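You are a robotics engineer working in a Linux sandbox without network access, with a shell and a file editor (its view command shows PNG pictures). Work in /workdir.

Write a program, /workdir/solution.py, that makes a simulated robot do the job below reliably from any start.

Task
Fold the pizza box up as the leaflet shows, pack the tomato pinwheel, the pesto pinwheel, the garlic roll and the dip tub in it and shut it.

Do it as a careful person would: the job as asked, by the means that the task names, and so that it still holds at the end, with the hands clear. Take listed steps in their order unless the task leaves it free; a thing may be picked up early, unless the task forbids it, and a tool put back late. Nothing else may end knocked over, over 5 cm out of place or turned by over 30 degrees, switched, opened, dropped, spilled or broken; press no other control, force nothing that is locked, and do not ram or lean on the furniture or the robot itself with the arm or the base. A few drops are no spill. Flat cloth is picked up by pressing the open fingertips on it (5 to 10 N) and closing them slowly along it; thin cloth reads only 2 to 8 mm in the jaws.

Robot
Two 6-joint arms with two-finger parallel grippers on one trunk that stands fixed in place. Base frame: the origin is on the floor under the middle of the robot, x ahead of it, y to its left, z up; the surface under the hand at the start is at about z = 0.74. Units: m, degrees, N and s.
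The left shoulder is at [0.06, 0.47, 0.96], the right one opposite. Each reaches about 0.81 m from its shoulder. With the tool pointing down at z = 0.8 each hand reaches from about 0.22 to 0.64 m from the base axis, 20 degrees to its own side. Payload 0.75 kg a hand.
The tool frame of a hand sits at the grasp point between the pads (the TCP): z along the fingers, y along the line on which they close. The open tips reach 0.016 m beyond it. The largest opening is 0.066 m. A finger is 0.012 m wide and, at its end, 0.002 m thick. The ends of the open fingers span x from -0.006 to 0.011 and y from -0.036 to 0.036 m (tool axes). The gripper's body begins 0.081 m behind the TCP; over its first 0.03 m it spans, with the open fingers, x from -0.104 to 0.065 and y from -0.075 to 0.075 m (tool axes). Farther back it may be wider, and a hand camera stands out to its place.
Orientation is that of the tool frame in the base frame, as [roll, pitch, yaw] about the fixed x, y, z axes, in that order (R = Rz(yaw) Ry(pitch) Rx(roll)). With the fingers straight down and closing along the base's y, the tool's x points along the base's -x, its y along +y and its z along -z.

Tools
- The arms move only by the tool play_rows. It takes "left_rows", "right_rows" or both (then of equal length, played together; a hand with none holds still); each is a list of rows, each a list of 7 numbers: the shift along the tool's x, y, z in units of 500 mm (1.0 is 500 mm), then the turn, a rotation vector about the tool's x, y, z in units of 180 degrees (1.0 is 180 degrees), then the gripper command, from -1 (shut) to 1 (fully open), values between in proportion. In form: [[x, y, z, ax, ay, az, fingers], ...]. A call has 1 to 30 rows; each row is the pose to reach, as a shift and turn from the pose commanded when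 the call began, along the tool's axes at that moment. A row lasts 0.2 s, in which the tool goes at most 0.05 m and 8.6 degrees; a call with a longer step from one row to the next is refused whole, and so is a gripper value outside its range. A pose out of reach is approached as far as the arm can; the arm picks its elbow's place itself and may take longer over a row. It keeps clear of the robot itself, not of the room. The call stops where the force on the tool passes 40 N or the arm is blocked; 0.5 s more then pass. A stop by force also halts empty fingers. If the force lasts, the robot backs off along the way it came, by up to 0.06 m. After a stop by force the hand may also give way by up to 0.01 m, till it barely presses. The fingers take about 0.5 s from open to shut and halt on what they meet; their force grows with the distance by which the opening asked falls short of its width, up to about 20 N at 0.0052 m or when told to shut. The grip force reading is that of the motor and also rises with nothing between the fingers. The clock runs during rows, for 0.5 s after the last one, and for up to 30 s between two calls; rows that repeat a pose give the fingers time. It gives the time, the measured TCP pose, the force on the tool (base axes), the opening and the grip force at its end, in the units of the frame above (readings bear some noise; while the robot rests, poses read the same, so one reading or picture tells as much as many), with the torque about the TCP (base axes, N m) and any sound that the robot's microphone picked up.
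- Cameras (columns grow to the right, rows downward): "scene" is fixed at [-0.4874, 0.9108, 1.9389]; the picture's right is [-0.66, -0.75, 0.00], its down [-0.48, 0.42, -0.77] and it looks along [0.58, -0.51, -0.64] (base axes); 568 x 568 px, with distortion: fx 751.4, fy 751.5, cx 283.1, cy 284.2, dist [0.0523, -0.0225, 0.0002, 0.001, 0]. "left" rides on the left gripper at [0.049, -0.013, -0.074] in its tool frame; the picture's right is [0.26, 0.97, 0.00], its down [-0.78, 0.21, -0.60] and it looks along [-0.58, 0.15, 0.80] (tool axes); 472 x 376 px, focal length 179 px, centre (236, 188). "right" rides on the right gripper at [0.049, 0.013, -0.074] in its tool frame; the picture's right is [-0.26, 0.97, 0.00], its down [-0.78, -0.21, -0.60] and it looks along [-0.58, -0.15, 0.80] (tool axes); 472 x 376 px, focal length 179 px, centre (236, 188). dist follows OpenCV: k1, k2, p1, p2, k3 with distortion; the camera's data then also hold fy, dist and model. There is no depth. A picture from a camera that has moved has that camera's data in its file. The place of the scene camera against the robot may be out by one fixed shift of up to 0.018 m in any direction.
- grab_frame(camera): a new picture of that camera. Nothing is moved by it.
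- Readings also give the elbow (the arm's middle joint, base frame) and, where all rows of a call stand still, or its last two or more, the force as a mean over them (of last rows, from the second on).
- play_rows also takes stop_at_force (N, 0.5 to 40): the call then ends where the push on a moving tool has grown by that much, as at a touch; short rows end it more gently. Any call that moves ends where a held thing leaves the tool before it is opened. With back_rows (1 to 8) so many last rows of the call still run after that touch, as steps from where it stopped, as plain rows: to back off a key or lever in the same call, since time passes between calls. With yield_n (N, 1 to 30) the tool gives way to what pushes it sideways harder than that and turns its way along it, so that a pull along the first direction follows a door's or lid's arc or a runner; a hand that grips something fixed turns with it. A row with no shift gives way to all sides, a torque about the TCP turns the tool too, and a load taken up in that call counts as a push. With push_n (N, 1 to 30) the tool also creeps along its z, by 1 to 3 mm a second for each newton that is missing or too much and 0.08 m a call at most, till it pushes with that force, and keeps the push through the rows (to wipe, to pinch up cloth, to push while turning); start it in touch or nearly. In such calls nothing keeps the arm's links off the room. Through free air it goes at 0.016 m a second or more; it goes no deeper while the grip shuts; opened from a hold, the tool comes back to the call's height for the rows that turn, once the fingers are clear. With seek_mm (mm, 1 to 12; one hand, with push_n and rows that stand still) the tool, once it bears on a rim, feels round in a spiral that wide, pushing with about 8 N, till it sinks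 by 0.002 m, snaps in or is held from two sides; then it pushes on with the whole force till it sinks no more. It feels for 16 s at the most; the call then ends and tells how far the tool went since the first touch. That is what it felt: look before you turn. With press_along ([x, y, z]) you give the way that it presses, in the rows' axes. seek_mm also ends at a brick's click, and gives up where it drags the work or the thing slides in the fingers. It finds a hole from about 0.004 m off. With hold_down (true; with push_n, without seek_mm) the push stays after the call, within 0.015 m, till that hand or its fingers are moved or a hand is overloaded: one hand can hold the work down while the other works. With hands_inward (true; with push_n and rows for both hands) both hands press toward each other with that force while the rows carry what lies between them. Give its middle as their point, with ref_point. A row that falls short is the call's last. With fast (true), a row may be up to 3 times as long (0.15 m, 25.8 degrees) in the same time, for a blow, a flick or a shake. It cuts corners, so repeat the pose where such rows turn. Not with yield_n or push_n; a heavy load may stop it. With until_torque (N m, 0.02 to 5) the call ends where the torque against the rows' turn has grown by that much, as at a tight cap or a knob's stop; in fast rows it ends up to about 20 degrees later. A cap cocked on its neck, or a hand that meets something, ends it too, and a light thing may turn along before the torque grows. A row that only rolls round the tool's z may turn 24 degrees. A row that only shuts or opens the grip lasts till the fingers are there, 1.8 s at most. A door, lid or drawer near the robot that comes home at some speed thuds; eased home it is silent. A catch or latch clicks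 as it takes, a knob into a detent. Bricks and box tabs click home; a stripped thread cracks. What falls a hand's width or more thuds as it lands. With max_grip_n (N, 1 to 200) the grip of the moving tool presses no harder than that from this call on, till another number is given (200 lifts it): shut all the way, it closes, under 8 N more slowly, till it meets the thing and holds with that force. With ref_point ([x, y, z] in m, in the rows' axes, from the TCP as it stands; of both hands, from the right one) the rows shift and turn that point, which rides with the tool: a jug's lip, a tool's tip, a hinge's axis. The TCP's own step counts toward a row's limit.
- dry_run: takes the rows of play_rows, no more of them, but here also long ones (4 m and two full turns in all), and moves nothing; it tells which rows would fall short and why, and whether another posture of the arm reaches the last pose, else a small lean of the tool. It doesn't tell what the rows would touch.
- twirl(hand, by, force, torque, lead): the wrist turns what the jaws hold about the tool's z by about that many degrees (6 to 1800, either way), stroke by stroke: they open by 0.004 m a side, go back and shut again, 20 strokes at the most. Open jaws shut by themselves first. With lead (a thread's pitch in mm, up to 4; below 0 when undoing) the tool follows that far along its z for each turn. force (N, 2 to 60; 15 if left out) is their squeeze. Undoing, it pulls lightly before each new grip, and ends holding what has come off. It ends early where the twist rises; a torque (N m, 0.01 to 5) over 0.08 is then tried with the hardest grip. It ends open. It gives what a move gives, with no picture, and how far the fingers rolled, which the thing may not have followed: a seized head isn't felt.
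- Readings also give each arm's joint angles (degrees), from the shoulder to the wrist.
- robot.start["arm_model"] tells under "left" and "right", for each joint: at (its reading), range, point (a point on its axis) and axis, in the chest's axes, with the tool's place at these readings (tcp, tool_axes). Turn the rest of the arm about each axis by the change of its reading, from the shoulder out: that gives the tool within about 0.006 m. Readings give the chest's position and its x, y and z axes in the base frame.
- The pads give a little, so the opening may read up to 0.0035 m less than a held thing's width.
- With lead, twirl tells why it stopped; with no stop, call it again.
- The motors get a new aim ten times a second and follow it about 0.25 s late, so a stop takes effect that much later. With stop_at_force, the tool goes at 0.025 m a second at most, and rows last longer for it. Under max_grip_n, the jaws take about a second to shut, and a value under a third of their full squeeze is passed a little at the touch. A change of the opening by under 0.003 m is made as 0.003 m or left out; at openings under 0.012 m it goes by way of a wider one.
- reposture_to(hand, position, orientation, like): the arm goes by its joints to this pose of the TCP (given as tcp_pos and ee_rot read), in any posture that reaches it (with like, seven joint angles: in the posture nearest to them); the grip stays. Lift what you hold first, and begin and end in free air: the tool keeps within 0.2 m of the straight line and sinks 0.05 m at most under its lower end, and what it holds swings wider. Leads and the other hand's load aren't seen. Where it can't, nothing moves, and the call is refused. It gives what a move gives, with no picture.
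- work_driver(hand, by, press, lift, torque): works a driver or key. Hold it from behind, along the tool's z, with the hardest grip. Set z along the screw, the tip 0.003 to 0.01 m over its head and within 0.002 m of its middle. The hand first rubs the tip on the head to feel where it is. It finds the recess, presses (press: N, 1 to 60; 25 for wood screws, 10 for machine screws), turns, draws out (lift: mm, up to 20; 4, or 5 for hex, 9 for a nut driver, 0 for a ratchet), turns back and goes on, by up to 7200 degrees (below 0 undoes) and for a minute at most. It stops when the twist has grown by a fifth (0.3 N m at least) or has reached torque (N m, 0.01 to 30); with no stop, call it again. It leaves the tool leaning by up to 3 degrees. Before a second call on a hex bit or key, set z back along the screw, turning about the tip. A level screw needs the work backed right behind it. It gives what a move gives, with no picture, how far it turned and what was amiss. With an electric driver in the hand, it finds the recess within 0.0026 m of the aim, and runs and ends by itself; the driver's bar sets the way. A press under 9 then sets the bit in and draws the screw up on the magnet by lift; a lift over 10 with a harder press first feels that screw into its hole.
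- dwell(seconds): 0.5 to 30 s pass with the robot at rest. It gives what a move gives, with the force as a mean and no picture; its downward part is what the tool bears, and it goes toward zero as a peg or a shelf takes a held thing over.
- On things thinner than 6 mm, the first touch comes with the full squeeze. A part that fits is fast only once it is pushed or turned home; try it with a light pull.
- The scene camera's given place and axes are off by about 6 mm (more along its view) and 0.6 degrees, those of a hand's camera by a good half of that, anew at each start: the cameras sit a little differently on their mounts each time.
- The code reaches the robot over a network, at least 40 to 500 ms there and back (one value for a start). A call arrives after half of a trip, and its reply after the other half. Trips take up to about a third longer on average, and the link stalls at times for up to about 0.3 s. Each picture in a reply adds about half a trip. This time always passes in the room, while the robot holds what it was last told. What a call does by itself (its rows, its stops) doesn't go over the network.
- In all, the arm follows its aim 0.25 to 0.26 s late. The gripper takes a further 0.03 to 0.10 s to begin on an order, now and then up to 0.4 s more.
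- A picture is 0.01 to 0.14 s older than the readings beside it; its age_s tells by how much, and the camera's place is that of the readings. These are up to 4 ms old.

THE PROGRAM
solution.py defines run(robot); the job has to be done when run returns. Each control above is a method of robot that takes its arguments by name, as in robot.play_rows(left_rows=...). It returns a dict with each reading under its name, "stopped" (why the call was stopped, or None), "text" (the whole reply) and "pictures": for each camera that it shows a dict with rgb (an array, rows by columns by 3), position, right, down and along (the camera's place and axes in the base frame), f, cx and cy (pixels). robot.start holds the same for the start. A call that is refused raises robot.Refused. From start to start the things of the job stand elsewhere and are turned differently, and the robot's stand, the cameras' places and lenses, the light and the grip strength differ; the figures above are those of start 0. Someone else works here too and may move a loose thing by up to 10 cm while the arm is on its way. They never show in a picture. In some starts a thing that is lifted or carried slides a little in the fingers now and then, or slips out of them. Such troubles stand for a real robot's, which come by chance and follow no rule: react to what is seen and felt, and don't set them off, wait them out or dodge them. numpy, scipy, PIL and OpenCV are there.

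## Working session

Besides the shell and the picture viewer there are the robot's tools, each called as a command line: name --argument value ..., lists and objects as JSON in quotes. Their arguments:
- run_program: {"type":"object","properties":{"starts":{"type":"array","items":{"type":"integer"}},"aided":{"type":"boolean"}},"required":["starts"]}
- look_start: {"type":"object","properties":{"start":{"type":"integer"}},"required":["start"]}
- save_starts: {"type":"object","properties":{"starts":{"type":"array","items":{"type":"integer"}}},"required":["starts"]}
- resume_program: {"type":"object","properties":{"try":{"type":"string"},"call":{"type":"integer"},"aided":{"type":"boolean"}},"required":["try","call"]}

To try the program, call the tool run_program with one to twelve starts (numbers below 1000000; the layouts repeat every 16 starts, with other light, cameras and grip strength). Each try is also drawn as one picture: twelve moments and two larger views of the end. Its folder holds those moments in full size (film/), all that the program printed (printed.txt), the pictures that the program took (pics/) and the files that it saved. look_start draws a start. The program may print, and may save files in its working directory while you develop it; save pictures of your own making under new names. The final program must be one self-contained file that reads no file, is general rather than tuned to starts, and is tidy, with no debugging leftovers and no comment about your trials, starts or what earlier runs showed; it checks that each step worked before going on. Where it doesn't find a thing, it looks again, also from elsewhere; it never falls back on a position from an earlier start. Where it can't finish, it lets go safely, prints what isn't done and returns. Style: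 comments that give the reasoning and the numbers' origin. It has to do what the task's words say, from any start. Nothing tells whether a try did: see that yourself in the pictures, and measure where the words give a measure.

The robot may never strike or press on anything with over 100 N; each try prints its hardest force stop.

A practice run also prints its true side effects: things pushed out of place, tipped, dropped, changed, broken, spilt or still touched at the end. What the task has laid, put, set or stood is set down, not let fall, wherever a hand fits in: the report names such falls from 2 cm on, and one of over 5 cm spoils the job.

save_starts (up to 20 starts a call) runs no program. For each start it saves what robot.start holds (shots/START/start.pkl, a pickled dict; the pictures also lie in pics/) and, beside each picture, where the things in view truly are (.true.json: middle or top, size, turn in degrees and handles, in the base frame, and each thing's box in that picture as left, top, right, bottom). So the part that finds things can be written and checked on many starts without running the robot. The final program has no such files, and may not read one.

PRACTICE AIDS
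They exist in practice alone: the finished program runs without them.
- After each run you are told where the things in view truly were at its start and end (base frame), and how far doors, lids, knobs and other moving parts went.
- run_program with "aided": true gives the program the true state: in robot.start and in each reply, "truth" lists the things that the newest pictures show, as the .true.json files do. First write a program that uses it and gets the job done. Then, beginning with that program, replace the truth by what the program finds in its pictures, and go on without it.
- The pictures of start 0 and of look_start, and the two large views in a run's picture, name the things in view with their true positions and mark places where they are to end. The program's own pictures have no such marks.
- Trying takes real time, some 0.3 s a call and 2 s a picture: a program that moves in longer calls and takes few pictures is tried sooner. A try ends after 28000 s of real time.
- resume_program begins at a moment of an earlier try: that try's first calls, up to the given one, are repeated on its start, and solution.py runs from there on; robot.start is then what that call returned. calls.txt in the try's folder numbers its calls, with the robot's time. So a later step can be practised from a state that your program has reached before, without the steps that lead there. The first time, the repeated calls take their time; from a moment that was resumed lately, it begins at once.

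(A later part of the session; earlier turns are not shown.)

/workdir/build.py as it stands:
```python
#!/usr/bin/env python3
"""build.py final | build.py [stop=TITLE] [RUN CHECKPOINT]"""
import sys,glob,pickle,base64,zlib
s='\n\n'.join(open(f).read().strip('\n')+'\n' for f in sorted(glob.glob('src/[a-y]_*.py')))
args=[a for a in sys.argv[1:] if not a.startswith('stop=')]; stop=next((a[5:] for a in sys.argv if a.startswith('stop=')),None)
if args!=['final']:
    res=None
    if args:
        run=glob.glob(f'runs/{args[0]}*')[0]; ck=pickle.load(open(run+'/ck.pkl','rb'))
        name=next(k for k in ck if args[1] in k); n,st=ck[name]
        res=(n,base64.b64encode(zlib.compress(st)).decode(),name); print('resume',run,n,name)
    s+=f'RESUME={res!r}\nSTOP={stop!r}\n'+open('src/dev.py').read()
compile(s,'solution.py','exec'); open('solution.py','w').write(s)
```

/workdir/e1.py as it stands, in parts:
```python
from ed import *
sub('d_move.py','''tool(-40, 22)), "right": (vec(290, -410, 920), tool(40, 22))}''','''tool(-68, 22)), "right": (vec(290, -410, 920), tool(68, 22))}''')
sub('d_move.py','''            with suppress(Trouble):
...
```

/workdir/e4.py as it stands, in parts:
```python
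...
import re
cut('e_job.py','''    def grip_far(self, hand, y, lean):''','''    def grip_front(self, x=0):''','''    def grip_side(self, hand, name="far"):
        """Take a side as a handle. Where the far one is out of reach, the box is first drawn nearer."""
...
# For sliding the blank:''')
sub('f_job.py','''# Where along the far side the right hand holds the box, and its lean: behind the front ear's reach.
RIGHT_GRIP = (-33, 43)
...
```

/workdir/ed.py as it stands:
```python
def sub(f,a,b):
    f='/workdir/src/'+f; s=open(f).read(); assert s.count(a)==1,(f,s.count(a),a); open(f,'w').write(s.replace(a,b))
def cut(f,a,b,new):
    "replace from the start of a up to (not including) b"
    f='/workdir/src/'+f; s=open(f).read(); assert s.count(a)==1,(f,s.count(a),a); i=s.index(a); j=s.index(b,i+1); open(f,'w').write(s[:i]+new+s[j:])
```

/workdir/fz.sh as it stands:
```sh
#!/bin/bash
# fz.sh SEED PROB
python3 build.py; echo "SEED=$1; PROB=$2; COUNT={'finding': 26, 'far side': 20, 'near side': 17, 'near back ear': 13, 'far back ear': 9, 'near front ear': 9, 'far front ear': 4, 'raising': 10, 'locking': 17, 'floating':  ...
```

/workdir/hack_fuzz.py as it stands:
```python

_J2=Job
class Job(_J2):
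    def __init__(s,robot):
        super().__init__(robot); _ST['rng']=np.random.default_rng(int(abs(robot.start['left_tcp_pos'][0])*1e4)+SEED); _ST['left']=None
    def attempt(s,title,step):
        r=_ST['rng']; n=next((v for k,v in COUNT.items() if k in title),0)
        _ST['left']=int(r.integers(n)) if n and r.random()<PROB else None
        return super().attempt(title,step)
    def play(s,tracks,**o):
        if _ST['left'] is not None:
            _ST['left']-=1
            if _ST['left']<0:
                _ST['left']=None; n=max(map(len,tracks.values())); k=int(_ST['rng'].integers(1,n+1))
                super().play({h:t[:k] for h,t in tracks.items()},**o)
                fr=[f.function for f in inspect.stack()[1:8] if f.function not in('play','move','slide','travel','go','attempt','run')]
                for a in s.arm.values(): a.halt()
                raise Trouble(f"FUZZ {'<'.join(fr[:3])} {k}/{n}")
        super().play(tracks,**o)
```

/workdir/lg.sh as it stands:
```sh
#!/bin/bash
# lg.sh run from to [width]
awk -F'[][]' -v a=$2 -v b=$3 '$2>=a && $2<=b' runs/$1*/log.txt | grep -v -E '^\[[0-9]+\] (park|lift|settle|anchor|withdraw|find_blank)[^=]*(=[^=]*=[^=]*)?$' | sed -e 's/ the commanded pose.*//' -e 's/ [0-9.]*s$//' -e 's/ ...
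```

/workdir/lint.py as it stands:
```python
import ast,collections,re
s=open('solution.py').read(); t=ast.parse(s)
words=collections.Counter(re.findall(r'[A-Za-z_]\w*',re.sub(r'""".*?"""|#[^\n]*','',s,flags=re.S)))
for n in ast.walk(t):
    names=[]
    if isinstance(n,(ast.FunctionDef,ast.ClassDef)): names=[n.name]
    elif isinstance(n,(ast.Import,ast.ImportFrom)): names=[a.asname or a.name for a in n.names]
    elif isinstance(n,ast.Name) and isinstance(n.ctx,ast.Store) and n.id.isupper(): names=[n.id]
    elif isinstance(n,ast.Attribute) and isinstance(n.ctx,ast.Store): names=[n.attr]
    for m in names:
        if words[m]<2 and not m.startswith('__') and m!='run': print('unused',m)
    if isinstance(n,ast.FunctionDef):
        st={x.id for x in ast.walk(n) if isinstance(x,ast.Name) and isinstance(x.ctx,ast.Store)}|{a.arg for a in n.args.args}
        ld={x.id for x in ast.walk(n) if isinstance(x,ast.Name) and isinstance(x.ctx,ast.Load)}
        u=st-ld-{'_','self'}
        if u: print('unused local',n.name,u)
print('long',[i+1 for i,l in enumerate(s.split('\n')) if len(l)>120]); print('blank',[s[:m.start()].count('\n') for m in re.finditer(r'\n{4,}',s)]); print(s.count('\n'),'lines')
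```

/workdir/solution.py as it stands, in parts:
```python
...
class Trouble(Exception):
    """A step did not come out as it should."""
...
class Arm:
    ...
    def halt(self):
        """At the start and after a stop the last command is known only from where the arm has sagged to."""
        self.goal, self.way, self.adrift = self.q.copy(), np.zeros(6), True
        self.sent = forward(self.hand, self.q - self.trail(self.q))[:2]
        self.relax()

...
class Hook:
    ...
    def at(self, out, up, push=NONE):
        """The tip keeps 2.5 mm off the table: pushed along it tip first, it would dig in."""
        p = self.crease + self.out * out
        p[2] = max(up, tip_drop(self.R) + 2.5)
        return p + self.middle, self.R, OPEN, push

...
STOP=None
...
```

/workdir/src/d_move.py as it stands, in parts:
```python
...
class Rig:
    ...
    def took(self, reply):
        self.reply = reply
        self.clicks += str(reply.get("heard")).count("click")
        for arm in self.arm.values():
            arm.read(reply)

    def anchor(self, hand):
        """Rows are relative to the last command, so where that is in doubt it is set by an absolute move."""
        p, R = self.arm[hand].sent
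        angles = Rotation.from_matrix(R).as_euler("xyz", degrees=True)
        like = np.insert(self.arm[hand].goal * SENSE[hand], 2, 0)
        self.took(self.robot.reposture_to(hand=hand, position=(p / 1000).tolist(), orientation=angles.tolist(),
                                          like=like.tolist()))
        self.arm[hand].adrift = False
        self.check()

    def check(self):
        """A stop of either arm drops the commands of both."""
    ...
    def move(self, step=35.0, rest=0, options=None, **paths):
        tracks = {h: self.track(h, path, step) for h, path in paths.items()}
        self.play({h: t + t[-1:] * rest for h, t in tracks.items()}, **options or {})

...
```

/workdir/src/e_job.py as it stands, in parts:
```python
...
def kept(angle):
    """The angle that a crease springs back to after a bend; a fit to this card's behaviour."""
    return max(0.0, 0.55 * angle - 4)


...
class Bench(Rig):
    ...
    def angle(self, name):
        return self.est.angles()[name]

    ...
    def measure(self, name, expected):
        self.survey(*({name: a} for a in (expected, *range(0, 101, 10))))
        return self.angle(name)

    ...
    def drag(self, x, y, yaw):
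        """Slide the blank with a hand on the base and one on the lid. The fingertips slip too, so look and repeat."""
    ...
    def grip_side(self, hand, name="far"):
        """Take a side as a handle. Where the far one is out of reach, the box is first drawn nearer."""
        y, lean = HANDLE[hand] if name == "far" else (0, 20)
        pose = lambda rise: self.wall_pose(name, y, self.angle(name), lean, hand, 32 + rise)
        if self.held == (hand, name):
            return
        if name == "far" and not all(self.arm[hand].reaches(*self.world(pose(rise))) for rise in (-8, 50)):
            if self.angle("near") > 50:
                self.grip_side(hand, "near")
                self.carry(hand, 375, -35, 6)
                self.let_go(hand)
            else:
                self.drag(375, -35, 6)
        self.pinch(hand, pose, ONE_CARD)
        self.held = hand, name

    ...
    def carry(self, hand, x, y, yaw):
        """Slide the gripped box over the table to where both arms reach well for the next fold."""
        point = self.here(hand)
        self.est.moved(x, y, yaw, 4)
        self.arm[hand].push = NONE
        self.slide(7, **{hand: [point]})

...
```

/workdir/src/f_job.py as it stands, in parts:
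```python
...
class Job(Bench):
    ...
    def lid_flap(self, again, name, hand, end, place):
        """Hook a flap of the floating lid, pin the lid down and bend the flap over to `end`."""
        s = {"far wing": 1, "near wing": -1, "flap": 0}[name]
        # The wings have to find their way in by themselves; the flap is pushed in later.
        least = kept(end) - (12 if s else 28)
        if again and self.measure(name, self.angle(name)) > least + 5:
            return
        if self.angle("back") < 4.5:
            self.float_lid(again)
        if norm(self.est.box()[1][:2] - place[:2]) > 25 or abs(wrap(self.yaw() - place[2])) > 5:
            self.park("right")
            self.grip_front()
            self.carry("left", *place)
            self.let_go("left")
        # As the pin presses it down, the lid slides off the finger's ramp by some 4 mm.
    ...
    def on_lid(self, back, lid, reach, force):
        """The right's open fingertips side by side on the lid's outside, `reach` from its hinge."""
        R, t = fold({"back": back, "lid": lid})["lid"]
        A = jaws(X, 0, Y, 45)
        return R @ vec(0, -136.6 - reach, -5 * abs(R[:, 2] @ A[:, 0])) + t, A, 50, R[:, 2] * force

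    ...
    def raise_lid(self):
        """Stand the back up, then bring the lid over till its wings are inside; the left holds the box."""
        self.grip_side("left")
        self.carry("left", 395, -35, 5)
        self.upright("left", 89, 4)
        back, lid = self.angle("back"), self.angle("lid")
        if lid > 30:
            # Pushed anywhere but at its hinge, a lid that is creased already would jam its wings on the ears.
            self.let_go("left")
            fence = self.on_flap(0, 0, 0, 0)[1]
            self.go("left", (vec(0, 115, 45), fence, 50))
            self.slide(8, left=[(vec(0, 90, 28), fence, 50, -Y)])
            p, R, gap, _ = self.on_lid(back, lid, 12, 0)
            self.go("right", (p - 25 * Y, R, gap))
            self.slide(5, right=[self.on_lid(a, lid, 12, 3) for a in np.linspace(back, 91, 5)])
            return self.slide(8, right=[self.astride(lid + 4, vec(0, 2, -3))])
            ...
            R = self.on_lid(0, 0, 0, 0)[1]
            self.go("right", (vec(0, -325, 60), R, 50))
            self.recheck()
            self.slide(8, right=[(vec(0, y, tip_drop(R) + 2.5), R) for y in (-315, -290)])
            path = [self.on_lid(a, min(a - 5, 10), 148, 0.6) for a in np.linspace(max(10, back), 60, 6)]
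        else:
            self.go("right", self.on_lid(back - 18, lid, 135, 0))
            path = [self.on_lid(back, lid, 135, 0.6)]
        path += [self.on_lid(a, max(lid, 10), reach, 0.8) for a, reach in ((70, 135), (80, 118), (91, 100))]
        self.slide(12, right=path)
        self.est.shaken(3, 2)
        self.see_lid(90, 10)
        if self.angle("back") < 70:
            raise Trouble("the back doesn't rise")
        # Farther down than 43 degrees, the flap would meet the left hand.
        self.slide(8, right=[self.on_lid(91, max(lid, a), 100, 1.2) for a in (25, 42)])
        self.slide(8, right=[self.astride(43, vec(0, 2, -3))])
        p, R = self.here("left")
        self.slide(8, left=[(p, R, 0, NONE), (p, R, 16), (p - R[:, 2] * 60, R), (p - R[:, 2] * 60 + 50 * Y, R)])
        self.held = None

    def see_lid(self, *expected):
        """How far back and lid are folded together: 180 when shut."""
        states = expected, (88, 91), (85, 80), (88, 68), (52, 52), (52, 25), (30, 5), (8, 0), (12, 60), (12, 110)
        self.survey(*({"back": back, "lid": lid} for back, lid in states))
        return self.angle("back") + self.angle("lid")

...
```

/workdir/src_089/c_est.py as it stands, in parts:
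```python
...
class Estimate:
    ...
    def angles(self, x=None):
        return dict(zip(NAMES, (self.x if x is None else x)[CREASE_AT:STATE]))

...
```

```bash
cd /workdir && cat > e5.py <<'EOF'
from ed import *
sub('e_job.py','self.carry(hand, 375, -35, 6)','self.carry(hand, 385, -35, 6)')
sub('e_job.py','self.drag(375, -35, 6)','self.drag(385, -35, 6)')
sub('d_move.py','''        """Rows are relative to the last command, so where that is in doubt it is set by an absolute move."""
''','''        """Rows are relative to the last command, so where that is in doubt it is set by an absolute move.

        With the hands close together that move is refused; it is then left till the next call."""
''')
sub('d_move.py','''        self.took(self.robot.reposture_to(hand=hand, position=(p / 1000).tolist(), orientation=angles.tolist(),
                                          like=like.tolist()))
        self.arm[hand].adrift = False
        self.check()
''','''        self.arm[hand].adrift = True
        with suppress(self.robot.Refused):
            self.took(self.robot.reposture_to(hand=hand, position=(p / 1000).tolist(), orientation=angles.tolist(),
                                              like=like.tolist()))
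            self.arm[hand].adrift = False
            self.check()
''')
sub('f_job.py','''        states = expected, (88, 91), (85, 80), (88, 68), (52, 52), (52, 25), (30, 5), (8, 0), (12, 60), (12, 110)
''','''        states = expected, (88, 91), (85, 80), (88, 68), *product((8, 20, 32, 44, 56, 70, 88), range(0, 57, 14))
''')
sub('f_job.py','''        if lid > 30:
''','''        if lid > 20 and back + lid > 62:
''')
sub('f_job.py','''        path += [self.on_lid(a, max(lid, 10), reach, 0.8) for a, reach in ((70, 135), (80, 118), (91, 100))]
''','''        # Under this push the lid's own crease gives by 10 degrees.
        path += [self.on_lid(a, max(lid, 0) + 10, reach, 0.8) for a, reach in ((70, 135), (80, 118), (91, 100))]
''')
sub('f_job.py','''        self.see_lid(90, 10)
''','''        self.see_lid(90, max(lid, 0) + 10)
''')
sub('f_job.py','''[self.on_lid(91, max(lid, a), 100, 1.2) for a in (25, 42)]''','''[self.on_lid(91, a, 100, 1.2) for a in (max(25, lid + 12), 42)]''')
sub('f_job.py','''        if again and self.measure(name, self.angle(name)) > least + 5:
''','''        if again and self.measure(name, self.angle(name)) > kept(end) - 7:
''')
EOF
python3 e5.py; grep -n "def lid_flap" -A14 src/f_job.py
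```

```text
340:    def lid_flap(self, again, name, hand, end, place):
341-        """Hook a flap of the floating lid, pin the lid down and bend the flap over to `end`."""
342-        s = {"far wing": 1, "near wing": -1, "flap": 0}[name]
343-        # The wings have to find their way in by themselves; the flap is pushed in later.
344-        least = kept(end) - (12 if s else 28)
345-        if again and self.measure(name, self.angle(name)) > kept(end) - 7:
346-            return
347-        if self.angle("back") < 4.5:
348-            self.float_lid(again)
349-        if norm(self.est.box()[1][:2] - place[:2]) > 25 or abs(wrap(self.yaw() - place[2])) > 5:
350-            self.park("right")
351-            self.grip_front()
352-            self.carry("left", *place)
353-            self.let_go("left")
354-        # As the pin presses it down, the lid slides off the finger's ramp by some 4 mm.
```

```bash
cd /workdir && python3 - <<'EOF'
from ed import *
sub('f_job.py','''        states = expected, (88, 91), (85, 80), (88, 68), *product((8, 20, 32, 44, 56, 70, 88), range(0, 57, 14))
''','''        states = [expected, (88, 91), (85, 80), (88, 68), (12, 80), (12, 110)]
        states += product((8, 20, 32, 44, 56, 70, 88), range(0, 57, 14))
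''')
EOF
cat > hack_at.py <<'EOF'

_J2=Job
class Job(_J2):
    def attempt(s,title,step):
        _ST['n']={}
        return super().attempt(title,step)
    def play(s,tracks,**o):
        fr=[f.function for f in inspect.stack()[1:8] if f.function not in('play','move','slide','travel','go','attempt','run')]
        n=_ST['n']; n[fr[0]]=n.get(fr[0],0)+1
        if AT and AT[0][0]==fr[0] and AT[0][1]==n[fr[0]]:
            f=AT.pop(0)[2]; m=max(map(len,tracks.values())); k=max(1,int(m*f))
            super().play({h:t[:k] for h,t in tracks.items()},**o)
            for a in s.arm.values(): a.halt()
            n.clear(); raise Trouble(f"FUZZ {'<'.join(fr[:3])} {k}/{m}")
        super().play(tracks,**o)
EOF
cat > at.sh <<'EOF'
#!/bin/bash
# at.sh RUN CHECKPOINT STOP "[(func,nth,fraction),..]"
python3 build.py "stop=$3" $1 "$2"; echo "AT=$4" >> solution.py; cat hack_at.py >> solution.py
EOF
chmod +x at.sh; ./at.sh 100_start3018 "dip tub" shutting "[('raise_lid',4,0.4),('raise_lid',3,0.9),('tuck',1,0.3)]"
```

```text
resume runs/100_start3018 520 packing the dip tub
```

resume_program --try "100_start3018" --call 520 --aided true

```text
start 3018: the program ran to its end; ended at 1361 s after 121 calls; force stops 0; side effects: none; picture: runs/101_start3018/film.png
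truly, at the start (base frame, m): pizza box middle [0.412, -0.052, 0.741], turned -162.0 degrees; tomato pinwheel middle [0.396, 0.335, 0.764], turned -83.0 degrees; pizza box inside top [0.412, -0.053, 0.743], turned -162.0 degrees; pesto pinwheel middle [0.476, 0.371, 0.764], turned 47.0 degrees; garlic roll middle [0.507, 0.289, 0.767], turned -113.0 degrees; dip tub middle [0.585, 0.325, 0.767], turned -113.0 degrees; pizza box right front ear middle [0.276, 0.023, 0.741], turned to -0.0 degrees (shut 90.0, open 0.0); pizza box front wall middle [0.378, 0.055, 0.741], turned to -0.0 degrees (shut 90.0, open 0.0); pizza box right side middle [0.31, -0.084, 0.741], turned to 0.0 degrees (shut 90.0, open 0.0); pizza box wall top middle [0.369, 0.082, 0.741], turned to -0.0 degrees (shut 90.0, open 0.0); pizza box inner wall middle [0.361, 0.108, 0.741], turned to 0.0 degrees (shut 90.0, open 0.0); pizza box left front ear middle [0.479, 0.088, 0.741], turned to -0.0 degrees (shut 90.0, open 0.0); pizza box right back ear middle [0.344, -0.19, 0.741], turned to 0.0 degrees (shut 90.0, open 0.0); pizza box left side middle [0.513, -0.019, 0.741], turned to 0.0 degrees (shut 90.0, open 0.0); pizza box back wall middle [0.446, -0.158, 0.741], turned to -0.0 degrees (shut 90.0, open 0.0); serving board middle [0.49, 0.33, 0.746], turned -113.0 degrees
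truly, at the end (base frame, m): pizza box middle [0.398, -0.03, 0.741], turned -175.0 degrees; pizza box inside top [0.398, -0.031, 0.743], turned -175.0 degrees; pizza box wall top middle [0.391, 0.053, 0.792], turned to 86.8 degrees (shut 90.0, open 0.0); pizza box front wall middle [0.391, 0.057, 0.767], turned to 89.4 degrees (shut 90.0, open 0.0); pizza box lid flap middle [0.392, 0.045, 0.773], turned to 88.0 degrees (shut 90.0, open 0.0); pizza box inner wall middle [0.391, 0.05, 0.767], turned to 92.3 degrees (shut 90.0, open 0.0); pizza box lid middle [0.398, -0.037, 0.792], turned to 91.7 degrees (shut 90.0, open 0.0); pizza box back wall middle [0.404, -0.117, 0.767], turned to 87.7 degrees (shut 90.0, open 0.0); pizza box right lid wing middle [0.324, -0.039, 0.773], turned to 97.5 degrees (shut 90.0, open 0.0); pizza box left side middle [0.479, -0.023, 0.767], turned to 89.6 degrees (shut 90.0, open 0.0); pizza box right side middle [0.316, -0.036, 0.767], turned to 89.6 degrees (shut 90.0, open 0.0); serving board middle [0.49, 0.33, 0.746], turned -113.0 degrees; leaflet middle [0.793, 0.055, 0.873], turned -80.0 degrees
truly, parts that move: pizza box right front ear turns from 90 (shut) to 0 (open) degrees: -0 at the start, -21.3 to 157.2 on the way, 89.6 at the end; pizza box front wall turns from 90 (shut) to 0 (open) degrees: -0 at the start, -0.3 to 91 on the way, 89.4 at the end; pizza box right side turns from 90 (shut) to 0 (open) degrees: 0 at the start, -6.7 to 144.3 on the way, 89.6 at the end; pizza box wall top turns from 90 (shut) to 0 (open) degrees: -0 at the start, -0.2 to 98 on the way, 86.8 at the end; pizza box inner wall turns from 90 (shut) to 0 (open) degrees: 0 at the start, -0.1 to 113.9 on the way, 92.3 at the end; pizza box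 left front ear turns from 90 (shut) to 0 (open) degrees: -0 at the start, -10.4 to 149.1 on the way, 89.6 at the end; pizza box right back ear turns from 90 (shut) to 0 (open) degrees: 0 at the start, -21.3 to 172 on the way, 93.4 at the end; pizza box left side turns from 90 (shut) to 0 (open) degrees: 0 at the start, 0 to 139.9 on the way, 89.6 at the end
[543] shutting the lid: FUZZ raise_lid<shut 3/8
[568] shutting the lid: FUZZ raise_lid<shut 6/7
[596] shutting the lid: FUZZ tuck<<genexpr><shut 2/9
```

```bash
cd /workdir && ./lg.sh 101 538 700 170 | grep -v "pinch\|carry\|upright\|withdraw\|let_go" | sed -E 's/survey est.*\] //; s/(fw|nw|fbe|nbe)=[0-9]*\/[0-9]* ?//g'
```

```text
[538] raise_lid<shut r11 w=49.9 F=8  
[539] raise_lid<shut r29 w=49.9 F=8 back=89 lid=12 
[542]    
[543] raise_lid<shut r3 w=49.9 F=8 lid=21 
[543] PRINT shutting the lid: FUZZ raise_lid<shut 3/8
[552]    
[555]    
[559]    
[563] raise_lid<shut r17 w=49.9 F=7  
[564] raise_lid<shut r22 w=49.9 F=9 back=91 lid=12 
[567]    
[568] raise_lid<shut r6 w=49.9 F=9 lid=38 
[568] PRINT shutting the lid: FUZZ raise_lid<shut 6/7
[577]    lid=14/18 
[580]    
[584]    
[588] raise_lid<shut r15 w=49.9 F=7  
[589] raise_lid<shut r20 w=49.9 F=9 back=88 lid=28 
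[592]    
[593] raise_lid<shut r5 w=49.9 F=9 back=91 lid=43 
[594] raise_lid<shut r19 w=65.3 F=6  
[595] raise_lid<shut l17 w=15.7 F=11  
[596] tuck<<genexpr> r2 w=65.3 F=4 lid=46 
[596] PRINT shutting the lid: FUZZ tuck<<genexpr><shut 2/9
[605]    
[608]    
[612]    
[617] raise_lid<shut l14 w=49.9 F=3  
[618] raise_lid<shut l4 w=49.9 F=9 pizza=[399,-36,741,5] 
[619] raise_lid<shut r19 w=50.2 F=8 back=42 lid=25 
[620] raise_lid<shut r18 w=50.2 F=11 back=91 
[621] raise_lid<shut r20 w=65.3 F=7  
[622] tuck<<genexpr> r14 w=65.0 F=14 nbe=98 fbe=98 lid=66 
[623] tuck<<genexpr> l6 w=49.9 F=9 
[626]    
[627] tuck<<genexpr> l17 w=49.9 F=11 pizza=[399,-32,741,5] flap=121 
[628] tuck<<genexpr> l6 w=49.9 F=3 r6 w=65.3 F=11 flap=124 lid=72 
[629] tuck<<genexpr> l4 w=49.9 F=2 r4 w=65.3 F=14 lid=77 
[630] tuck<<genexpr> l3 w=49.9 F=11 r3 w=65.3 F=16 lid=80 
[631] tuck<<genexpr> l7 w=49.9 F=9 flap=96 
[632] tuck<<genexpr> r9 w=65.0 F=15 flap=89 lid=91 
[633] tuck<<genexpr> r12 w=65.0 F=10 nbe=93 fbe=94 
[636]    
[637] lift<shut r8 w=65.0 F=5 back=88 
[638] shut  
[641]    
[641] == done shutting the lid t 1356.2 front=89 top=87 inner=92 back=88 lid=92 flap=88 far=90 ffe=90 fbe=94 fw=91 near=90 nfe=90 nbe=93 nw=98
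```

```bash
cd /workdir && python3 build.py final && python3 lint.py && cp -r src src_101 && ./fz.sh 11 0.5
```

```text
long []
blank []
1832 lines
```

run_program --starts '[3021,3022,3023,3024,3025,3026]' --aided true

```text
start 3021: the program ran to its end; ended at 1357 s after 601 calls; force stops 0; side effects: none; picture: runs/102_start3021/film.png
truly, at the start (base frame, m): pizza box middle [0.416, -0.017, 0.741], turned -172.0 degrees; tomato pinwheel middle [0.354, 0.251, 0.764], turned -53.0 degrees; pizza box inside top [0.416, -0.019, 0.743], turned -172.0 degrees; pesto pinwheel middle [0.406, 0.321, 0.764], turned 77.0 degrees; garlic roll middle [0.473, 0.264, 0.767], turned -83.0 degrees; dip tub middle [0.523, 0.335, 0.767], turned -83.0 degrees; serving board middle [0.437, 0.293, 0.746], turned -83.0 degrees; pizza box inner wall middle [0.391, 0.149, 0.741], turned to 0.0 degrees (shut 90.0, open 0.0); pizza box right side middle [0.31, -0.032, 0.741], turned to 0.0 degrees (shut 90.0, open 0.0); pizza box right front ear middle [0.294, 0.079, 0.741], turned to -0.0 degrees (shut 90.0, open 0.0); pizza box wall top middle [0.395, 0.122, 0.741], turned to -0.0 degrees (shut 90.0, open 0.0); pizza box front wall middle [0.399, 0.094, 0.741], turned to -0.0 degrees (shut 90.0, open 0.0); pizza box right back ear middle [0.327, -0.142, 0.741], turned to 0.0 degrees (shut 90.0, open 0.0); pizza box back wall middle [0.432, -0.127, 0.741], turned to -0.0 degrees (shut 90.0, open 0.0); pizza box left front ear middle [0.505, 0.11, 0.741], turned to -0.0 degrees (shut 90.0, open 0.0); pizza box left side middle [0.521, -0.001, 0.741], turned to 0.0 degrees (shut 90.0, open 0.0)
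truly, at the end (base frame, m): pizza box middle [0.384, -0.036, 0.741], turned -176.0 degrees; serving board middle [0.437, 0.293, 0.746], turned -83.0 degrees; pizza box right back ear middle [0.336, -0.123, 0.767], turned to 90.8 degrees (shut 90.0, open 0.0); pizza box back wall middle [0.39, -0.124, 0.767], turned to 87.6 degrees (shut 90.0, open 0.0); pizza box right lid wing middle [0.31, -0.045, 0.772], turned to 97.8 degrees (shut 90.0, open 0.0); pizza box wall top middle [0.379, 0.047, 0.792], turned to 88.8 degrees (shut 90.0, open 0.0); pizza box right side middle [0.303, -0.042, 0.767], turned to 89.3 degrees (shut 90.0, open 0.0); pizza box lid middle [0.385, -0.043, 0.791], turned to 92.8 degrees (shut 90.0, open 0.0); pizza box front wall middle [0.378, 0.05, 0.767], turned to 89.4 degrees (shut 90.0, open 0.0); pizza box inner wall middle [0.379, 0.043, 0.767], turned to 90.4 degrees (shut 90.0, open 0.0); pizza box lid flap middle [0.379, 0.039, 0.77], turned to 86.9 degrees (shut 90.0, open 0.0)
truly, parts that move: pizza box inner wall turns from 90 (shut) to 0 (open) degrees: 0 at the start, 0 to 107.7 on the way, 90.4 at the end; pizza box right side turns from 90 (shut) to 0 (open) degrees: 0 at the start, -6.3 to 143.7 on the way, 89.3 at the end; pizza box right front ear turns from 90 (shut) to 0 (open) degrees: -0 at the start, -20.2 to 145.6 on the way, 89.6 at the end; pizza box wall top turns from 90 (shut) to 0 (open) degrees: -0 at the start, -0 to 97.8 on the way, 88.8 at the end; pizza box front wall turns from 90 (shut) to 0 (open) degrees: -0 at the start, -0.7 to 90.9 on the way, 89.4 at the end; pizza box right back ear turns from 90 (shut) to 0 (open) degrees: 0 at the start, -20.2 to 172 on the way, 90.8 at the end; pizza box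 back wall turns from 90 (shut) to 0 (open) degrees: -0 at the start, -1.4 to 90.7 on the way, 87.6 at the end; pizza box left front ear turns from 90 (shut) to 0 (open) degrees: -0 at the start, -12.2 to 145.1 on the way, 89.6 at the end
[49] the far side: FUZZ drag<far_side 14/24
[97] the near side: FUZZ carry<near_side 12/12
[164] the far back ear: FUZZ squeeze_ear<back_ear 15/17
[198] the near front ear: FUZZ turn_ear<front_ear 7/11
[230] raising the front wall: FUZZ raise_front 7/18
[298] floating the lid: FUZZ float_lid 18/20
[328] the near wing: FUZZ get_under<lid_flap 10/13
[377] the far wing: FUZZ settle<crease<lid_flap 1/2
[440] packing the tomato pinwheel: FUZZ pack 1/7
[489] packing the garlic roll: FUZZ pack 8/8
[552] shutting the lid: FUZZ tuck<<genexpr><shut 5/6
[601] The box is folded, packed and shut.

start 3022: the program ran to its end; ended at 1180 s after 562 calls; force stops 0; side effects: none; picture: runs/102_start3022/film.png
truly, at the start (base frame, m): pizza box middle [0.425, -0.042, 0.741], turned -159.0 degrees; tomato pinwheel middle [0.379, 0.229, 0.764], turned -60.0 degrees; pizza box inside top [0.426, -0.044, 0.743], turned -159.0 degrees; pesto pinwheel middle [0.439, 0.294, 0.764], turned 70.0 degrees; garlic roll middle [0.499, 0.23, 0.767], turned -90.0 degrees; dip tub middle [0.557, 0.295, 0.767], turned -90.0 degrees; pizza box right front ear middle [0.286, 0.025, 0.741], turned to -0.0 degrees (shut 90.0, open 0.0); pizza box right side middle [0.325, -0.08, 0.741], turned to -0.0 degrees (shut 90.0, open 0.0); pizza box front wall middle [0.385, 0.062, 0.741], turned to -0.0 degrees (shut 90.0, open 0.0); pizza box wall top middle [0.375, 0.089, 0.741], turned to -0.0 degrees (shut 90.0, open 0.0); serving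 board middle [0.467, 0.262, 0.746], turned -90.0 degrees; pizza box inner wall middle [0.366, 0.115, 0.741], turned to 0.0 degrees (shut 90.0, open 0.0); pizza box right back ear middle [0.364, -0.184, 0.741], turned to 0.0 degrees (shut 90.0, open 0.0); pizza box back wall middle [0.464, -0.147, 0.741], turned to -0.0 degrees (shut 90.0, open 0.0); pizza box left front ear middle [0.485, 0.101, 0.741], turned to -0.0 degrees (shut 90.0, open 0.0); pizza box left side middle [0.525, -0.005, 0.741], turned to 0.0 degrees (shut 90.0, open 0.0)
truly, at the end (base frame, m): pizza box middle [0.398, -0.026, 0.741], turned -176.0 degrees; serving board middle [0.467, 0.262, 0.746], turned -90.0 degrees; pizza box back wall middle [0.404, -0.114, 0.767], turned to 87.6 degrees (shut 90.0, open 0.0); pizza box wall top middle [0.392, 0.057, 0.792], turned to 88.2 degrees (shut 90.0, open 0.0); pizza box front wall middle [0.392, 0.06, 0.767], turned to 89.4 degrees (shut 90.0, open 0.0); pizza box lid flap middle [0.393, 0.049, 0.774], turned to 88.2 degrees (shut 90.0, open 0.0); pizza box right lid wing middle [0.324, -0.035, 0.774], turned to 97.5 degrees (shut 90.0, open 0.0); pizza box right side middle [0.316, -0.032, 0.767], turned to 89.4 degrees (shut 90.0, open 0.0); pizza box lid middle [0.398, -0.033, 0.793], turned to 91.4 degrees (shut 90.0, open 0.0)
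truly, parts that move: pizza box right front ear turns from 90 (shut) to 0 (open) degrees: -0 at the start, -20.4 to 156.1 on the way, 89.6 at the end; pizza box right side turns from 90 (shut) to 0 (open) degrees: -0 at the start, -7.1 to 143.8 on the way, 89.4 at the end; pizza box front wall turns from 90 (shut) to 0 (open) degrees: -0 at the start, -0.9 to 90.8 on the way, 89.4 at the end; pizza box wall top turns from 90 (shut) to 0 (open) degrees: -0 at the start, -0 to 98.2 on the way, 88.2 at the end; pizza box inner wall turns from 90 (shut) to 0 (open) degrees: 0 at the start, 0 to 108.2 on the way, 91 at the end; pizza box right back ear turns from 90 (shut) to 0 (open) degrees: 0 at the start, -20.3 to 172 on the way, 92.1 at the end; pizza box back wall turns from 90 (shut) to 0 (open) degrees: -0 at the start, -1.6 to 90.6 on the way, 87.6 at the end; pizza box left front ear turns from 90 (shut) to 0 (open) degrees: -0 at the start, -10.4 to 147.5 on the way, 89.6 at the end
[53] the far side: FUZZ drag<far_side 5/10
[113] the near side: FUZZ near_side 11/12
[209] raising the front wall: FUZZ carry<raise_front 5/13
[262] locking the front wall: FUZZ lock_front 8/13
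[291] floating the lid: FUZZ pinch<grip_front<float_lid 9/12
[345] the far wing: FUZZ let_go<lid_flap 10/10
[387] the flap: FUZZ park<lid_flap 4/15
[397] packing the tomato pinwheel: FUZZ park<pack 1/1
[431] packing the pesto pinwheel: FUZZ pack<<module> 2/2
[463] packing the garlic roll: FUZZ pack 5/20
[496] packing the dip tub: FUZZ pack<<module> 1/2
[562] The box is folded, packed and shut.

start 3023: the program ran to its end; ended at 1020 s after 470 calls; force stops 0; side effects: none; picture: runs/102_start3023/film.png
truly, at the start (base frame, m): pizza box middle [0.462, -0.059, 0.741], turned 172.0 degrees; tomato pinwheel middle [0.397, 0.281, 0.764], turned -74.0 degrees; pizza box inside top [0.461, -0.06, 0.743], turned 172.0 degrees; pesto pinwheel middle [0.471, 0.328, 0.764], turned 56.0 degrees; garlic roll middle [0.513, 0.251, 0.767], turned -104.0 degrees; dip tub middle [0.585, 0.299, 0.767], turned -104.0 degrees; pizza box right side middle [0.356, -0.044, 0.741], turned to 0.0 degrees (shut 90.0, open 0.0); pizza box right front ear middle [0.371, 0.067, 0.741], turned to -0.0 degrees (shut 90.0, open 0.0); pizza box front wall middle [0.476, 0.052, 0.741], turned to -0.0 degrees (shut 90.0, open 0.0); pizza box wall top middle [0.48, 0.08, 0.741], turned to -0.0 degrees (shut 90.0, open 0.0); pizza box right back ear middle [0.341, -0.155, 0.741], turned to 0.0 degrees (shut 90.0, open 0.0); pizza box inner wall middle [0.484, 0.108, 0.741], turned to 0.0 degrees (shut 90.0, open 0.0); pizza box back wall middle [0.447, -0.169, 0.741], turned to -0.0 degrees (shut 90.0, open 0.0); pizza box left side middle [0.567, -0.073, 0.741], turned to 0.0 degrees (shut 90.0, open 0.0); serving board middle [0.49, 0.29, 0.746], turned -104.0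 degrees; pizza box left front ear middle [0.582, 0.039, 0.741], turned to -0.0 degrees (shut 90.0, open 0.0)
truly, at the end (base frame, m): pizza box middle [0.387, -0.092, 0.742], turned -165.0 degrees; tomato pinwheel middle [0.397, 0.281, 0.764], turned -74.0 degrees; pizza box inside top [0.387, -0.094, 0.743], turned -165.0 degrees; pesto pinwheel middle [0.471, 0.328, 0.764], turned 56.0 degrees; garlic roll middle [0.513, 0.251, 0.767], turned -104.0 degrees; dip tub middle [0.585, 0.299, 0.767], turned -104.0 degrees; pizza box right lid wing middle [0.351, -0.331, 0.742], turned to 0.5 degrees (shut 90.0, open 0.0); pizza box lid flap middle [0.469, -0.401, 0.742], turned to 0.2 degrees (shut 90.0, open 0.0); pizza box lid middle [0.443, -0.303, 0.741], turned to 0.0 degrees (shut 90.0, open 0.0); pizza box right back ear middle [0.347, -0.188, 0.774], turned to 91.9 degrees (shut 90.0, open 0.0); serving board middle [0.49, 0.29, 0.746], turned -104.0 degrees; pizza box back wall middle [0.415, -0.2, 0.741], turned to -0.0 degrees (shut 90.0, open 0.0); pizza box left lid wing middle [0.537, -0.281, 0.742], turned to 0.3 degrees (shut 90.0, open 0.0); pizza box right side middle [0.3, -0.115, 0.765], turned to 72.0 degrees (shut 90.0, open 0.0); pizza box left back ear middle [0.467, -0.158, 0.773], turned to 86.7 degrees (shut 90.0, open 0.0); pizza box inner wall middle [0.351, 0.04, 0.805], turned to 1.3 degrees (shut 90.0, open 0.0)
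truly, parts that move: pizza box right side turns from 90 (shut) to 0 (open) degrees: 0 at the start, -10.4 to 142.7 on the way, 72 at the end; pizza box right front ear turns from 90 (shut) to 0 (open) degrees: -0 at the start, -16.9 to 155.3 on the way, 84.6 at the end; pizza box front wall turns from 90 (shut) to 0 (open) degrees: -0 at the start, -0.1 to 90.5 on the way, 50.7 at the end; pizza box wall top turns from 90 (shut) to 0 (open) degrees: -0 at the start, -12.7 to 7.5 on the way, 1.2 at the end; pizza box right back ear turns from 90 (shut) to 0 (open) degrees: 0 at the start, -16.8 to 172 on the way, 91.9 at the end; pizza box inner wall turns from 90 (shut) to 0 (open) degrees: 0 at the start, -11.6 to 6.6 on the way, 1.3 at the end; pizza box back wall turns from 90 (shut) to 0 (open) degrees: -0 at the start, -2 to 3.2 on the way, -0 at the end; pizza box left side turns from 90 (shut) to 0 (open) degrees: 0 at the start, 0 to 136.8 on the way, 74.9 at the end
[24] finding the blank: FUZZ find_blank<find_blank 10/16
[97] the far side: FUZZ get_under<far_side 7/11
[142] the near side: FUZZ let_go<near_side 3/10
[186] the near back ear: FUZZ upright<back_ear 2/7
[222] the far back ear: FUZZ squeeze_ear<back_ear 11/11
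[260] the near front ear: FUZZ turn_ear<front_ear 16/18
[303] raising the front wall: FUZZ lift<raise_front 2/6
[346] locking the front wall: the front wall has sprung back
[386] locking the front wall: the front wall has sprung back
[426] locking the front wall: the front wall has sprung back
[466] locking the front wall: the front wall has sprung back
[470] Not done: locking the front wall, floating the lid, the near wing, the far wing, the flap, packing the tomato pinwheel, packing the pesto pinwheel, packing the garlic roll, packing the dip tub, shutting the lid

start 3024: the program ran to its end; ended at 1358 s after 603 calls; force stops 0; side effects: none; picture: runs/102_start3024/film.png
truly, at the start (base frame, m): pizza box middle [0.477, -0.007, 0.741], turned -158.0 degrees; tomato pinwheel middle [0.357, 0.265, 0.764], turned -60.0 degrees; pizza box inside top [0.478, -0.008, 0.743], turned -158.0 degrees; pesto pinwheel middle [0.417, 0.329, 0.764], turned 70.0 degrees; garlic roll middle [0.477, 0.265, 0.767], turned -90.0 degrees; dip tub middle [0.535, 0.33, 0.767], turned -90.0 degrees; pizza box right front ear middle [0.336, 0.057, 0.741], turned to -0.0 degrees (shut 90.0, open 0.0); pizza box right side middle [0.379, -0.047, 0.741], turned to 0.0 degrees (shut 90.0, open 0.0); pizza box front wall middle [0.435, 0.097, 0.741], turned to -0.0 degrees (shut 90.0, open 0.0); pizza box wall top middle [0.424, 0.123, 0.741], turned to -0.0 degrees (shut 90.0, open 0.0); pizza box inner wall middle [0.414, 0.149, 0.741], turned to 0.0 degrees (shut 90.0, open 0.0); pizza box right back ear middle [0.421, -0.15, 0.741], turned to 0.0 degrees (shut 90.0, open 0.0); serving board middle [0.445, 0.297, 0.746], turned -90.0 degrees; pizza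 box back wall middle [0.52, -0.11, 0.741], turned to -0.0 degrees (shut 90.0, open 0.0); pizza box left front ear middle [0.534, 0.138, 0.741], turned to -0.0 degrees (shut 90.0, open 0.0); pizza box left side middle [0.576, 0.033, 0.741], turned to 0.0 degrees (shut 90.0, open 0.0)
truly, at the end (base frame, m): pizza box middle [0.397, -0.018, 0.741], turned -176.0 degrees; serving board middle [0.445, 0.297, 0.746], turned -90.0 degrees; pizza box back wall middle [0.404, -0.106, 0.767], turned to 87.6 degrees (shut 90.0, open 0.0); pizza box wall top middle [0.391, 0.065, 0.792], turned to 88.5 degrees (shut 90.0, open 0.0); pizza box front wall middle [0.391, 0.068, 0.767], turned to 89.4 degrees (shut 90.0, open 0.0); pizza box lid flap middle [0.392, 0.057, 0.772], turned to 87.5 degrees (shut 90.0, open 0.0); pizza box right lid wing middle [0.324, -0.027, 0.773], turned to 98.3 degrees (shut 90.0, open 0.0); pizza box right side middle [0.316, -0.024, 0.767], turned to 89.6 degrees (shut 90.0, open 0.0); pizza box lid middle [0.398, -0.025, 0.792], turned to 92.2 degrees (shut 90.0, open 0.0)
truly, parts that move: pizza box right front ear turns from 90 (shut) to 0 (open) degrees: -0 at the start, -19.3 to 155.7 on the way, 89.6 at the end; pizza box right side turns from 90 (shut) to 0 (open) degrees: 0 at the start, -4.8 to 143.8 on the way, 89.6 at the end; pizza box front wall turns from 90 (shut) to 0 (open) degrees: -0 at the start, -0.2 to 90.8 on the way, 89.4 at the end; pizza box wall top turns from 90 (shut) to 0 (open) degrees: -0 at the start, -0 to 98.1 on the way, 88.5 at the end; pizza box inner wall turns from 90 (shut) to 0 (open) degrees: 0 at the start, 0 to 112 on the way, 90.7 at the end; pizza box right back ear turns from 90 (shut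) to 0 (open) degrees: 0 at the start, -19.3 to 172 on the way, 91.1 at the end; pizza box back wall turns from 90 (shut) to 0 (open) degrees: -0 at the start, -0.8 to 90.7 on the way, 87.6 at the end; pizza box left front ear turns from 90 (shut) to 0 (open) degrees: -0 at the start, -12.5 to 144.4 on the way, 89.6 at the end
[72] the far side: FUZZ far_side 11/11
[116] the near side: FUZZ pitch<near_side 4/12
[183] the far back ear: FUZZ squeeze_ear<back_ear 12/19
[206] the near front ear: FUZZ pinch<grip_side<front_ear 1/5
[234] the far front ear: FUZZ turn_ear<front_ear 16/32
[263] raising the front wall: FUZZ get_under<raise_front 4/10
[328] floating the lid: FUZZ pitch<float_lid 3/4
[358] the near wing: FUZZ get_under<lid_flap 4/13
[440] packing the tomato pinwheel: FUZZ pack 1/7
[471] packing the pesto pinwheel: FUZZ pack<<module> 4/4
[502] packing the garlic roll: FUZZ pack<<module> 1/4
[532] packing the dip tub: FUZZ pack 6/8
[603] The box is folded, packed and shut.

start 3025: the program ran to its end; ended at 1050 s after 523 calls; force stops 0; side effects: none; picture: runs/102_start3025/film.png
truly, at the start (base frame, m): pizza box middle [0.445, -0.038, 0.741], turned 170.0 degrees; tomato pinwheel middle [0.37, 0.253, 0.764], turned -40.0 degrees; pizza box inside top [0.445, -0.04, 0.743], turned 170.0 degrees; pesto pinwheel middle [0.404, 0.334, 0.764], turned 90.0 degrees; garlic roll middle [0.483, 0.295, 0.767], turned -70.0 degrees; dip tub middle [0.515, 0.375, 0.767], turned -70.0 degrees; pizza box right side middle [0.341, -0.019, 0.741], turned to 0.0 degrees (shut 90.0, open 0.0); pizza box right front ear middle [0.361, 0.092, 0.741], turned to -0.0 degrees (shut 90.0, open 0.0); pizza box right back ear middle [0.321, -0.128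, 0.741], turned to 0.0 degrees (shut 90.0, open 0.0); pizza box front wall middle [0.466, 0.072, 0.741], turned to -0.0 degrees (shut 90.0, open 0.0); pizza box wall top middle [0.471, 0.1, 0.741], turned to -0.0 degrees (shut 90.0, open 0.0); pizza box back wall middle [0.425, -0.148, 0.741], turned to -0.0 degrees (shut 90.0, open 0.0); pizza box inner wall middle [0.476, 0.127, 0.741], turned to 0.0 degrees (shut 90.0, open 0.0); pizza box right lid wing middle [0.31, -0.239, 0.741], turned to 0.0 degrees (shut 90.0, open 0.0); serving board middle [0.442, 0.314, 0.746], turned -70.0 degrees; pizza box left side middle [0.55, -0.058, 0.741], turned to 0.0 degrees (shut 90.0, open 0.0)
truly, at the end (base frame, m): pizza box middle [0.396, -0.026, 0.741], turned -175.0 degrees; serving board middle [0.442, 0.314, 0.746], turned -70.0 degrees; pizza box back wall middle [0.404, -0.113, 0.767], turned to 88.1 degrees (shut 90.0, open 0.0); pizza box wall top middle [0.389, 0.057, 0.792], turned to 90.4 degrees (shut 90.0, open 0.0); pizza box front wall middle [0.388, 0.061, 0.767], turned to 89.4 degrees (shut 90.0, open 0.0); pizza box inner wall middle [0.389, 0.054, 0.767], turned to 88.8 degrees (shut 90.0, open 0.0); pizza box lid flap middle [0.389, 0.049, 0.772], turned to 88.4 degrees (shut 90.0, open 0.0); pizza box right lid wing middle [0.322, -0.036, 0.773], turned to 96.8 degrees (shut 90.0, open 0.0); pizza box right side middle [0.315, -0.033, 0.767], turned to 89.5 degrees (shut 90.0, open 0.0); pizza box lid middle [0.397, -0.032, 0.792], turned to 91.3 degrees (shut 90.0, open 0.0)
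truly, parts that move: pizza box right side turns from 90 (shut) to 0 (open) degrees: 0 at the start, -3.8 to 142.5 on the way, 89.5 at the end; pizza box right front ear turns from 90 (shut) to 0 (open) degrees: -0 at the start, -17.1 to 156.3 on the way, 89.6 at the end; pizza box right back ear turns from 90 (shut) to 0 (open) degrees: 0 at the start, -17 to 172 on the way, 93.1 at the end; pizza box front wall turns from 90 (shut) to 0 (open) degrees: -0 at the start, -1.3 to 90.9 on the way, 89.4 at the end; pizza box wall top turns from 90 (shut) to 0 (open) degrees: -0 at the start, -0 to 98.1 on the way, 90.4 at the end; pizza box back wall turns from 90 (shut) to 0 (open) degrees: -0 at the start, -0.8 to 90.8 on the way, 88.1 at the end; pizza box inner wall turns from 90 (shut) to 0 (open) degrees: 0 at the start, 0 to 107.6 on the way, 88.8 at the end; pizza box right lid wing turns from 90 (shut) to 0 (open) degrees: 0 at the start, 0 to 172 on the way, 96.8 at the end
[5] finding the blank: FUZZ park<withdraw<find_blank 12/16
[156] the far back ear: FUZZ squeeze_ear<back_ear 1/11
[198] the far front ear: FUZZ turn_ear<front_ear 14/16
[223] raising the front wall: FUZZ raise_front 12/17
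[282] floating the lid: FUZZ pinch<grip_front<float_lid 8/12
[322] the near wing: FUZZ lift<crease<lid_flap 2/6
[392] packing the tomato pinwheel: FUZZ pack 12/23
[462] shutting the lid: FUZZ upright<raise_lid<shut 2/2
[523] The box is folded, packed and shut.

start 3026: the program ran to its end; ended at 1347 s after 619 calls; force stops 0; side effects: none; picture: runs/102_start3026/film.png
truly, at the start (base frame, m): pizza box middle [0.409, -0.041, 0.741], turned -171.0 degrees; tomato pinwheel middle [0.348, 0.283, 0.764], turned -73.0 degrees; pizza box inside top [0.409, -0.042, 0.743], turned -171.0 degrees; pesto pinwheel middle [0.42, 0.333, 0.764], turned 57.0 degrees; garlic roll middle [0.465, 0.257, 0.767], turned -103.0 degrees; dip tub middle [0.536, 0.307, 0.767], turned -103.0 degrees; pizza box right front ear middle [0.286, 0.053, 0.741], turned to -0.0 degrees (shut 90.0, open 0.0); pizza box right side middle [0.303, -0.058, 0.741], turned to 0.0 degrees (shut 90.0, open 0.0); pizza box front wall middle [0.391, 0.07, 0.741], turned to -0.0 degrees (shut 90.0, open 0.0); pizza box wall top middle [0.386, 0.098, 0.741], turned to -0.0 degrees (shut 90.0, open 0.0); pizza box inner wall middle [0.382, 0.125, 0.741], turned to 0.0 degrees (shut 90.0, open 0.0); pizza box right back ear middle [0.321, -0.167, 0.741], turned to 0.0 degrees (shut 90.0, open 0.0); pizza box back wall middle [0.426, -0.151, 0.741], turned to -0.0 degrees (shut 90.0, open 0.0); pizza box left front ear middle [0.496, 0.087, 0.741], turned to -0.0 degrees (shut 90.0, open 0.0); pizza box left side middle [0.514, -0.024, 0.741], turned to 0.0 degrees (shut 90.0, open 0.0); serving board middle [0.441, 0.295, 0.746], turned -103.0 degrees
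truly, at the end (base frame, m): pizza box middle [0.35, -0.039, 0.741], turned -176.0 degrees; serving board middle [0.441, 0.295, 0.746], turned -103.0 degrees; pizza box back wall middle [0.356, -0.126, 0.767], turned to 88.7 degrees (shut 90.0, open 0.0); pizza box right lid wing middle [0.274, -0.048, 0.771], turned to 91.1 degrees (shut 90.0, open 0.0); pizza box lid middle [0.35, -0.045, 0.79], turned to 92.3 degrees (shut 90.0, open 0.0); pizza box wall top middle [0.344, 0.044, 0.792], turned to 89.7 degrees (shut 90.0, open 0.0); pizza box right side middle [0.268, -0.045, 0.767], turned to 89.4 degrees (shut 90.0, open 0.0); pizza box front wall middle [0.344, 0.047, 0.767], turned to 89.4 degrees (shut 90.0, open 0.0); pizza box inner wall middle [0.344, 0.04, 0.767], turned to 89.5 degrees (shut 90.0, open 0.0); pizza box left side middle [0.432, -0.033, 0.767], turned to 89.5 degrees (shut 90.0, open 0.0)
truly, parts that move: pizza box right front ear turns from 90 (shut) to 0 (open) degrees: -0 at the start, -18.3 to 155.8 on the way, 89.6 at the end; pizza box right side turns from 90 (shut) to 0 (open) degrees: 0 at the start, -3.9 to 143.3 on the way, 89.4 at the end; pizza box front wall turns from 90 (shut) to 0 (open) degrees: -0 at the start, -0.2 to 90.9 on the way, 89.4 at the end; pizza box wall top turns from 90 (shut) to 0 (open) degrees: -0 at the start, -0 to 97 on the way, 89.7 at the end; pizza box inner wall turns from 90 (shut) to 0 (open) degrees: 0 at the start, 0 to 107.7 on the way, 89.5 at the end; pizza box right back ear turns from 90 (shut) to 0 (open) degrees: 0 at the start, -18.2 to 172 on the way, 93 at the end; pizza box back wall turns from 90 (shut) to 0 (open) degrees: -0 at the start, -0.6 to 90.9 on the way, 88.7 at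 the end; pizza box left front ear turns from 90 (shut) to 0 (open) degrees: -0 at the start, -9 to 145.7 on the way, 89.6 at the end
[9] finding the blank: FUZZ find_blank<find_blank 6/18
[102] the near side: FUZZ pitch<near_side 5/12
[168] the far back ear: FUZZ squeeze_ear<back_ear 15/19
[212] the far front ear: FUZZ turn_ear<front_ear 10/32
[271] locking the front wall: FUZZ lift<lock_front 7/7
[330] the near wing: FUZZ crease<lid_flap 9/9
[377] the flap: FUZZ crease<lid_flap 3/9
[433] packing the pesto pinwheel: FUZZ pack 2/7
[468] packing the garlic roll: FUZZ pack 5/8
[489] packing the dip tub: FUZZ seek_food<pack 5/6
[542] shutting the lid: FUZZ tuck<<genexpr><shut 15/16
[572] shutting the lid: the box has been moved
[619] The box is folded, packed and shut.
```

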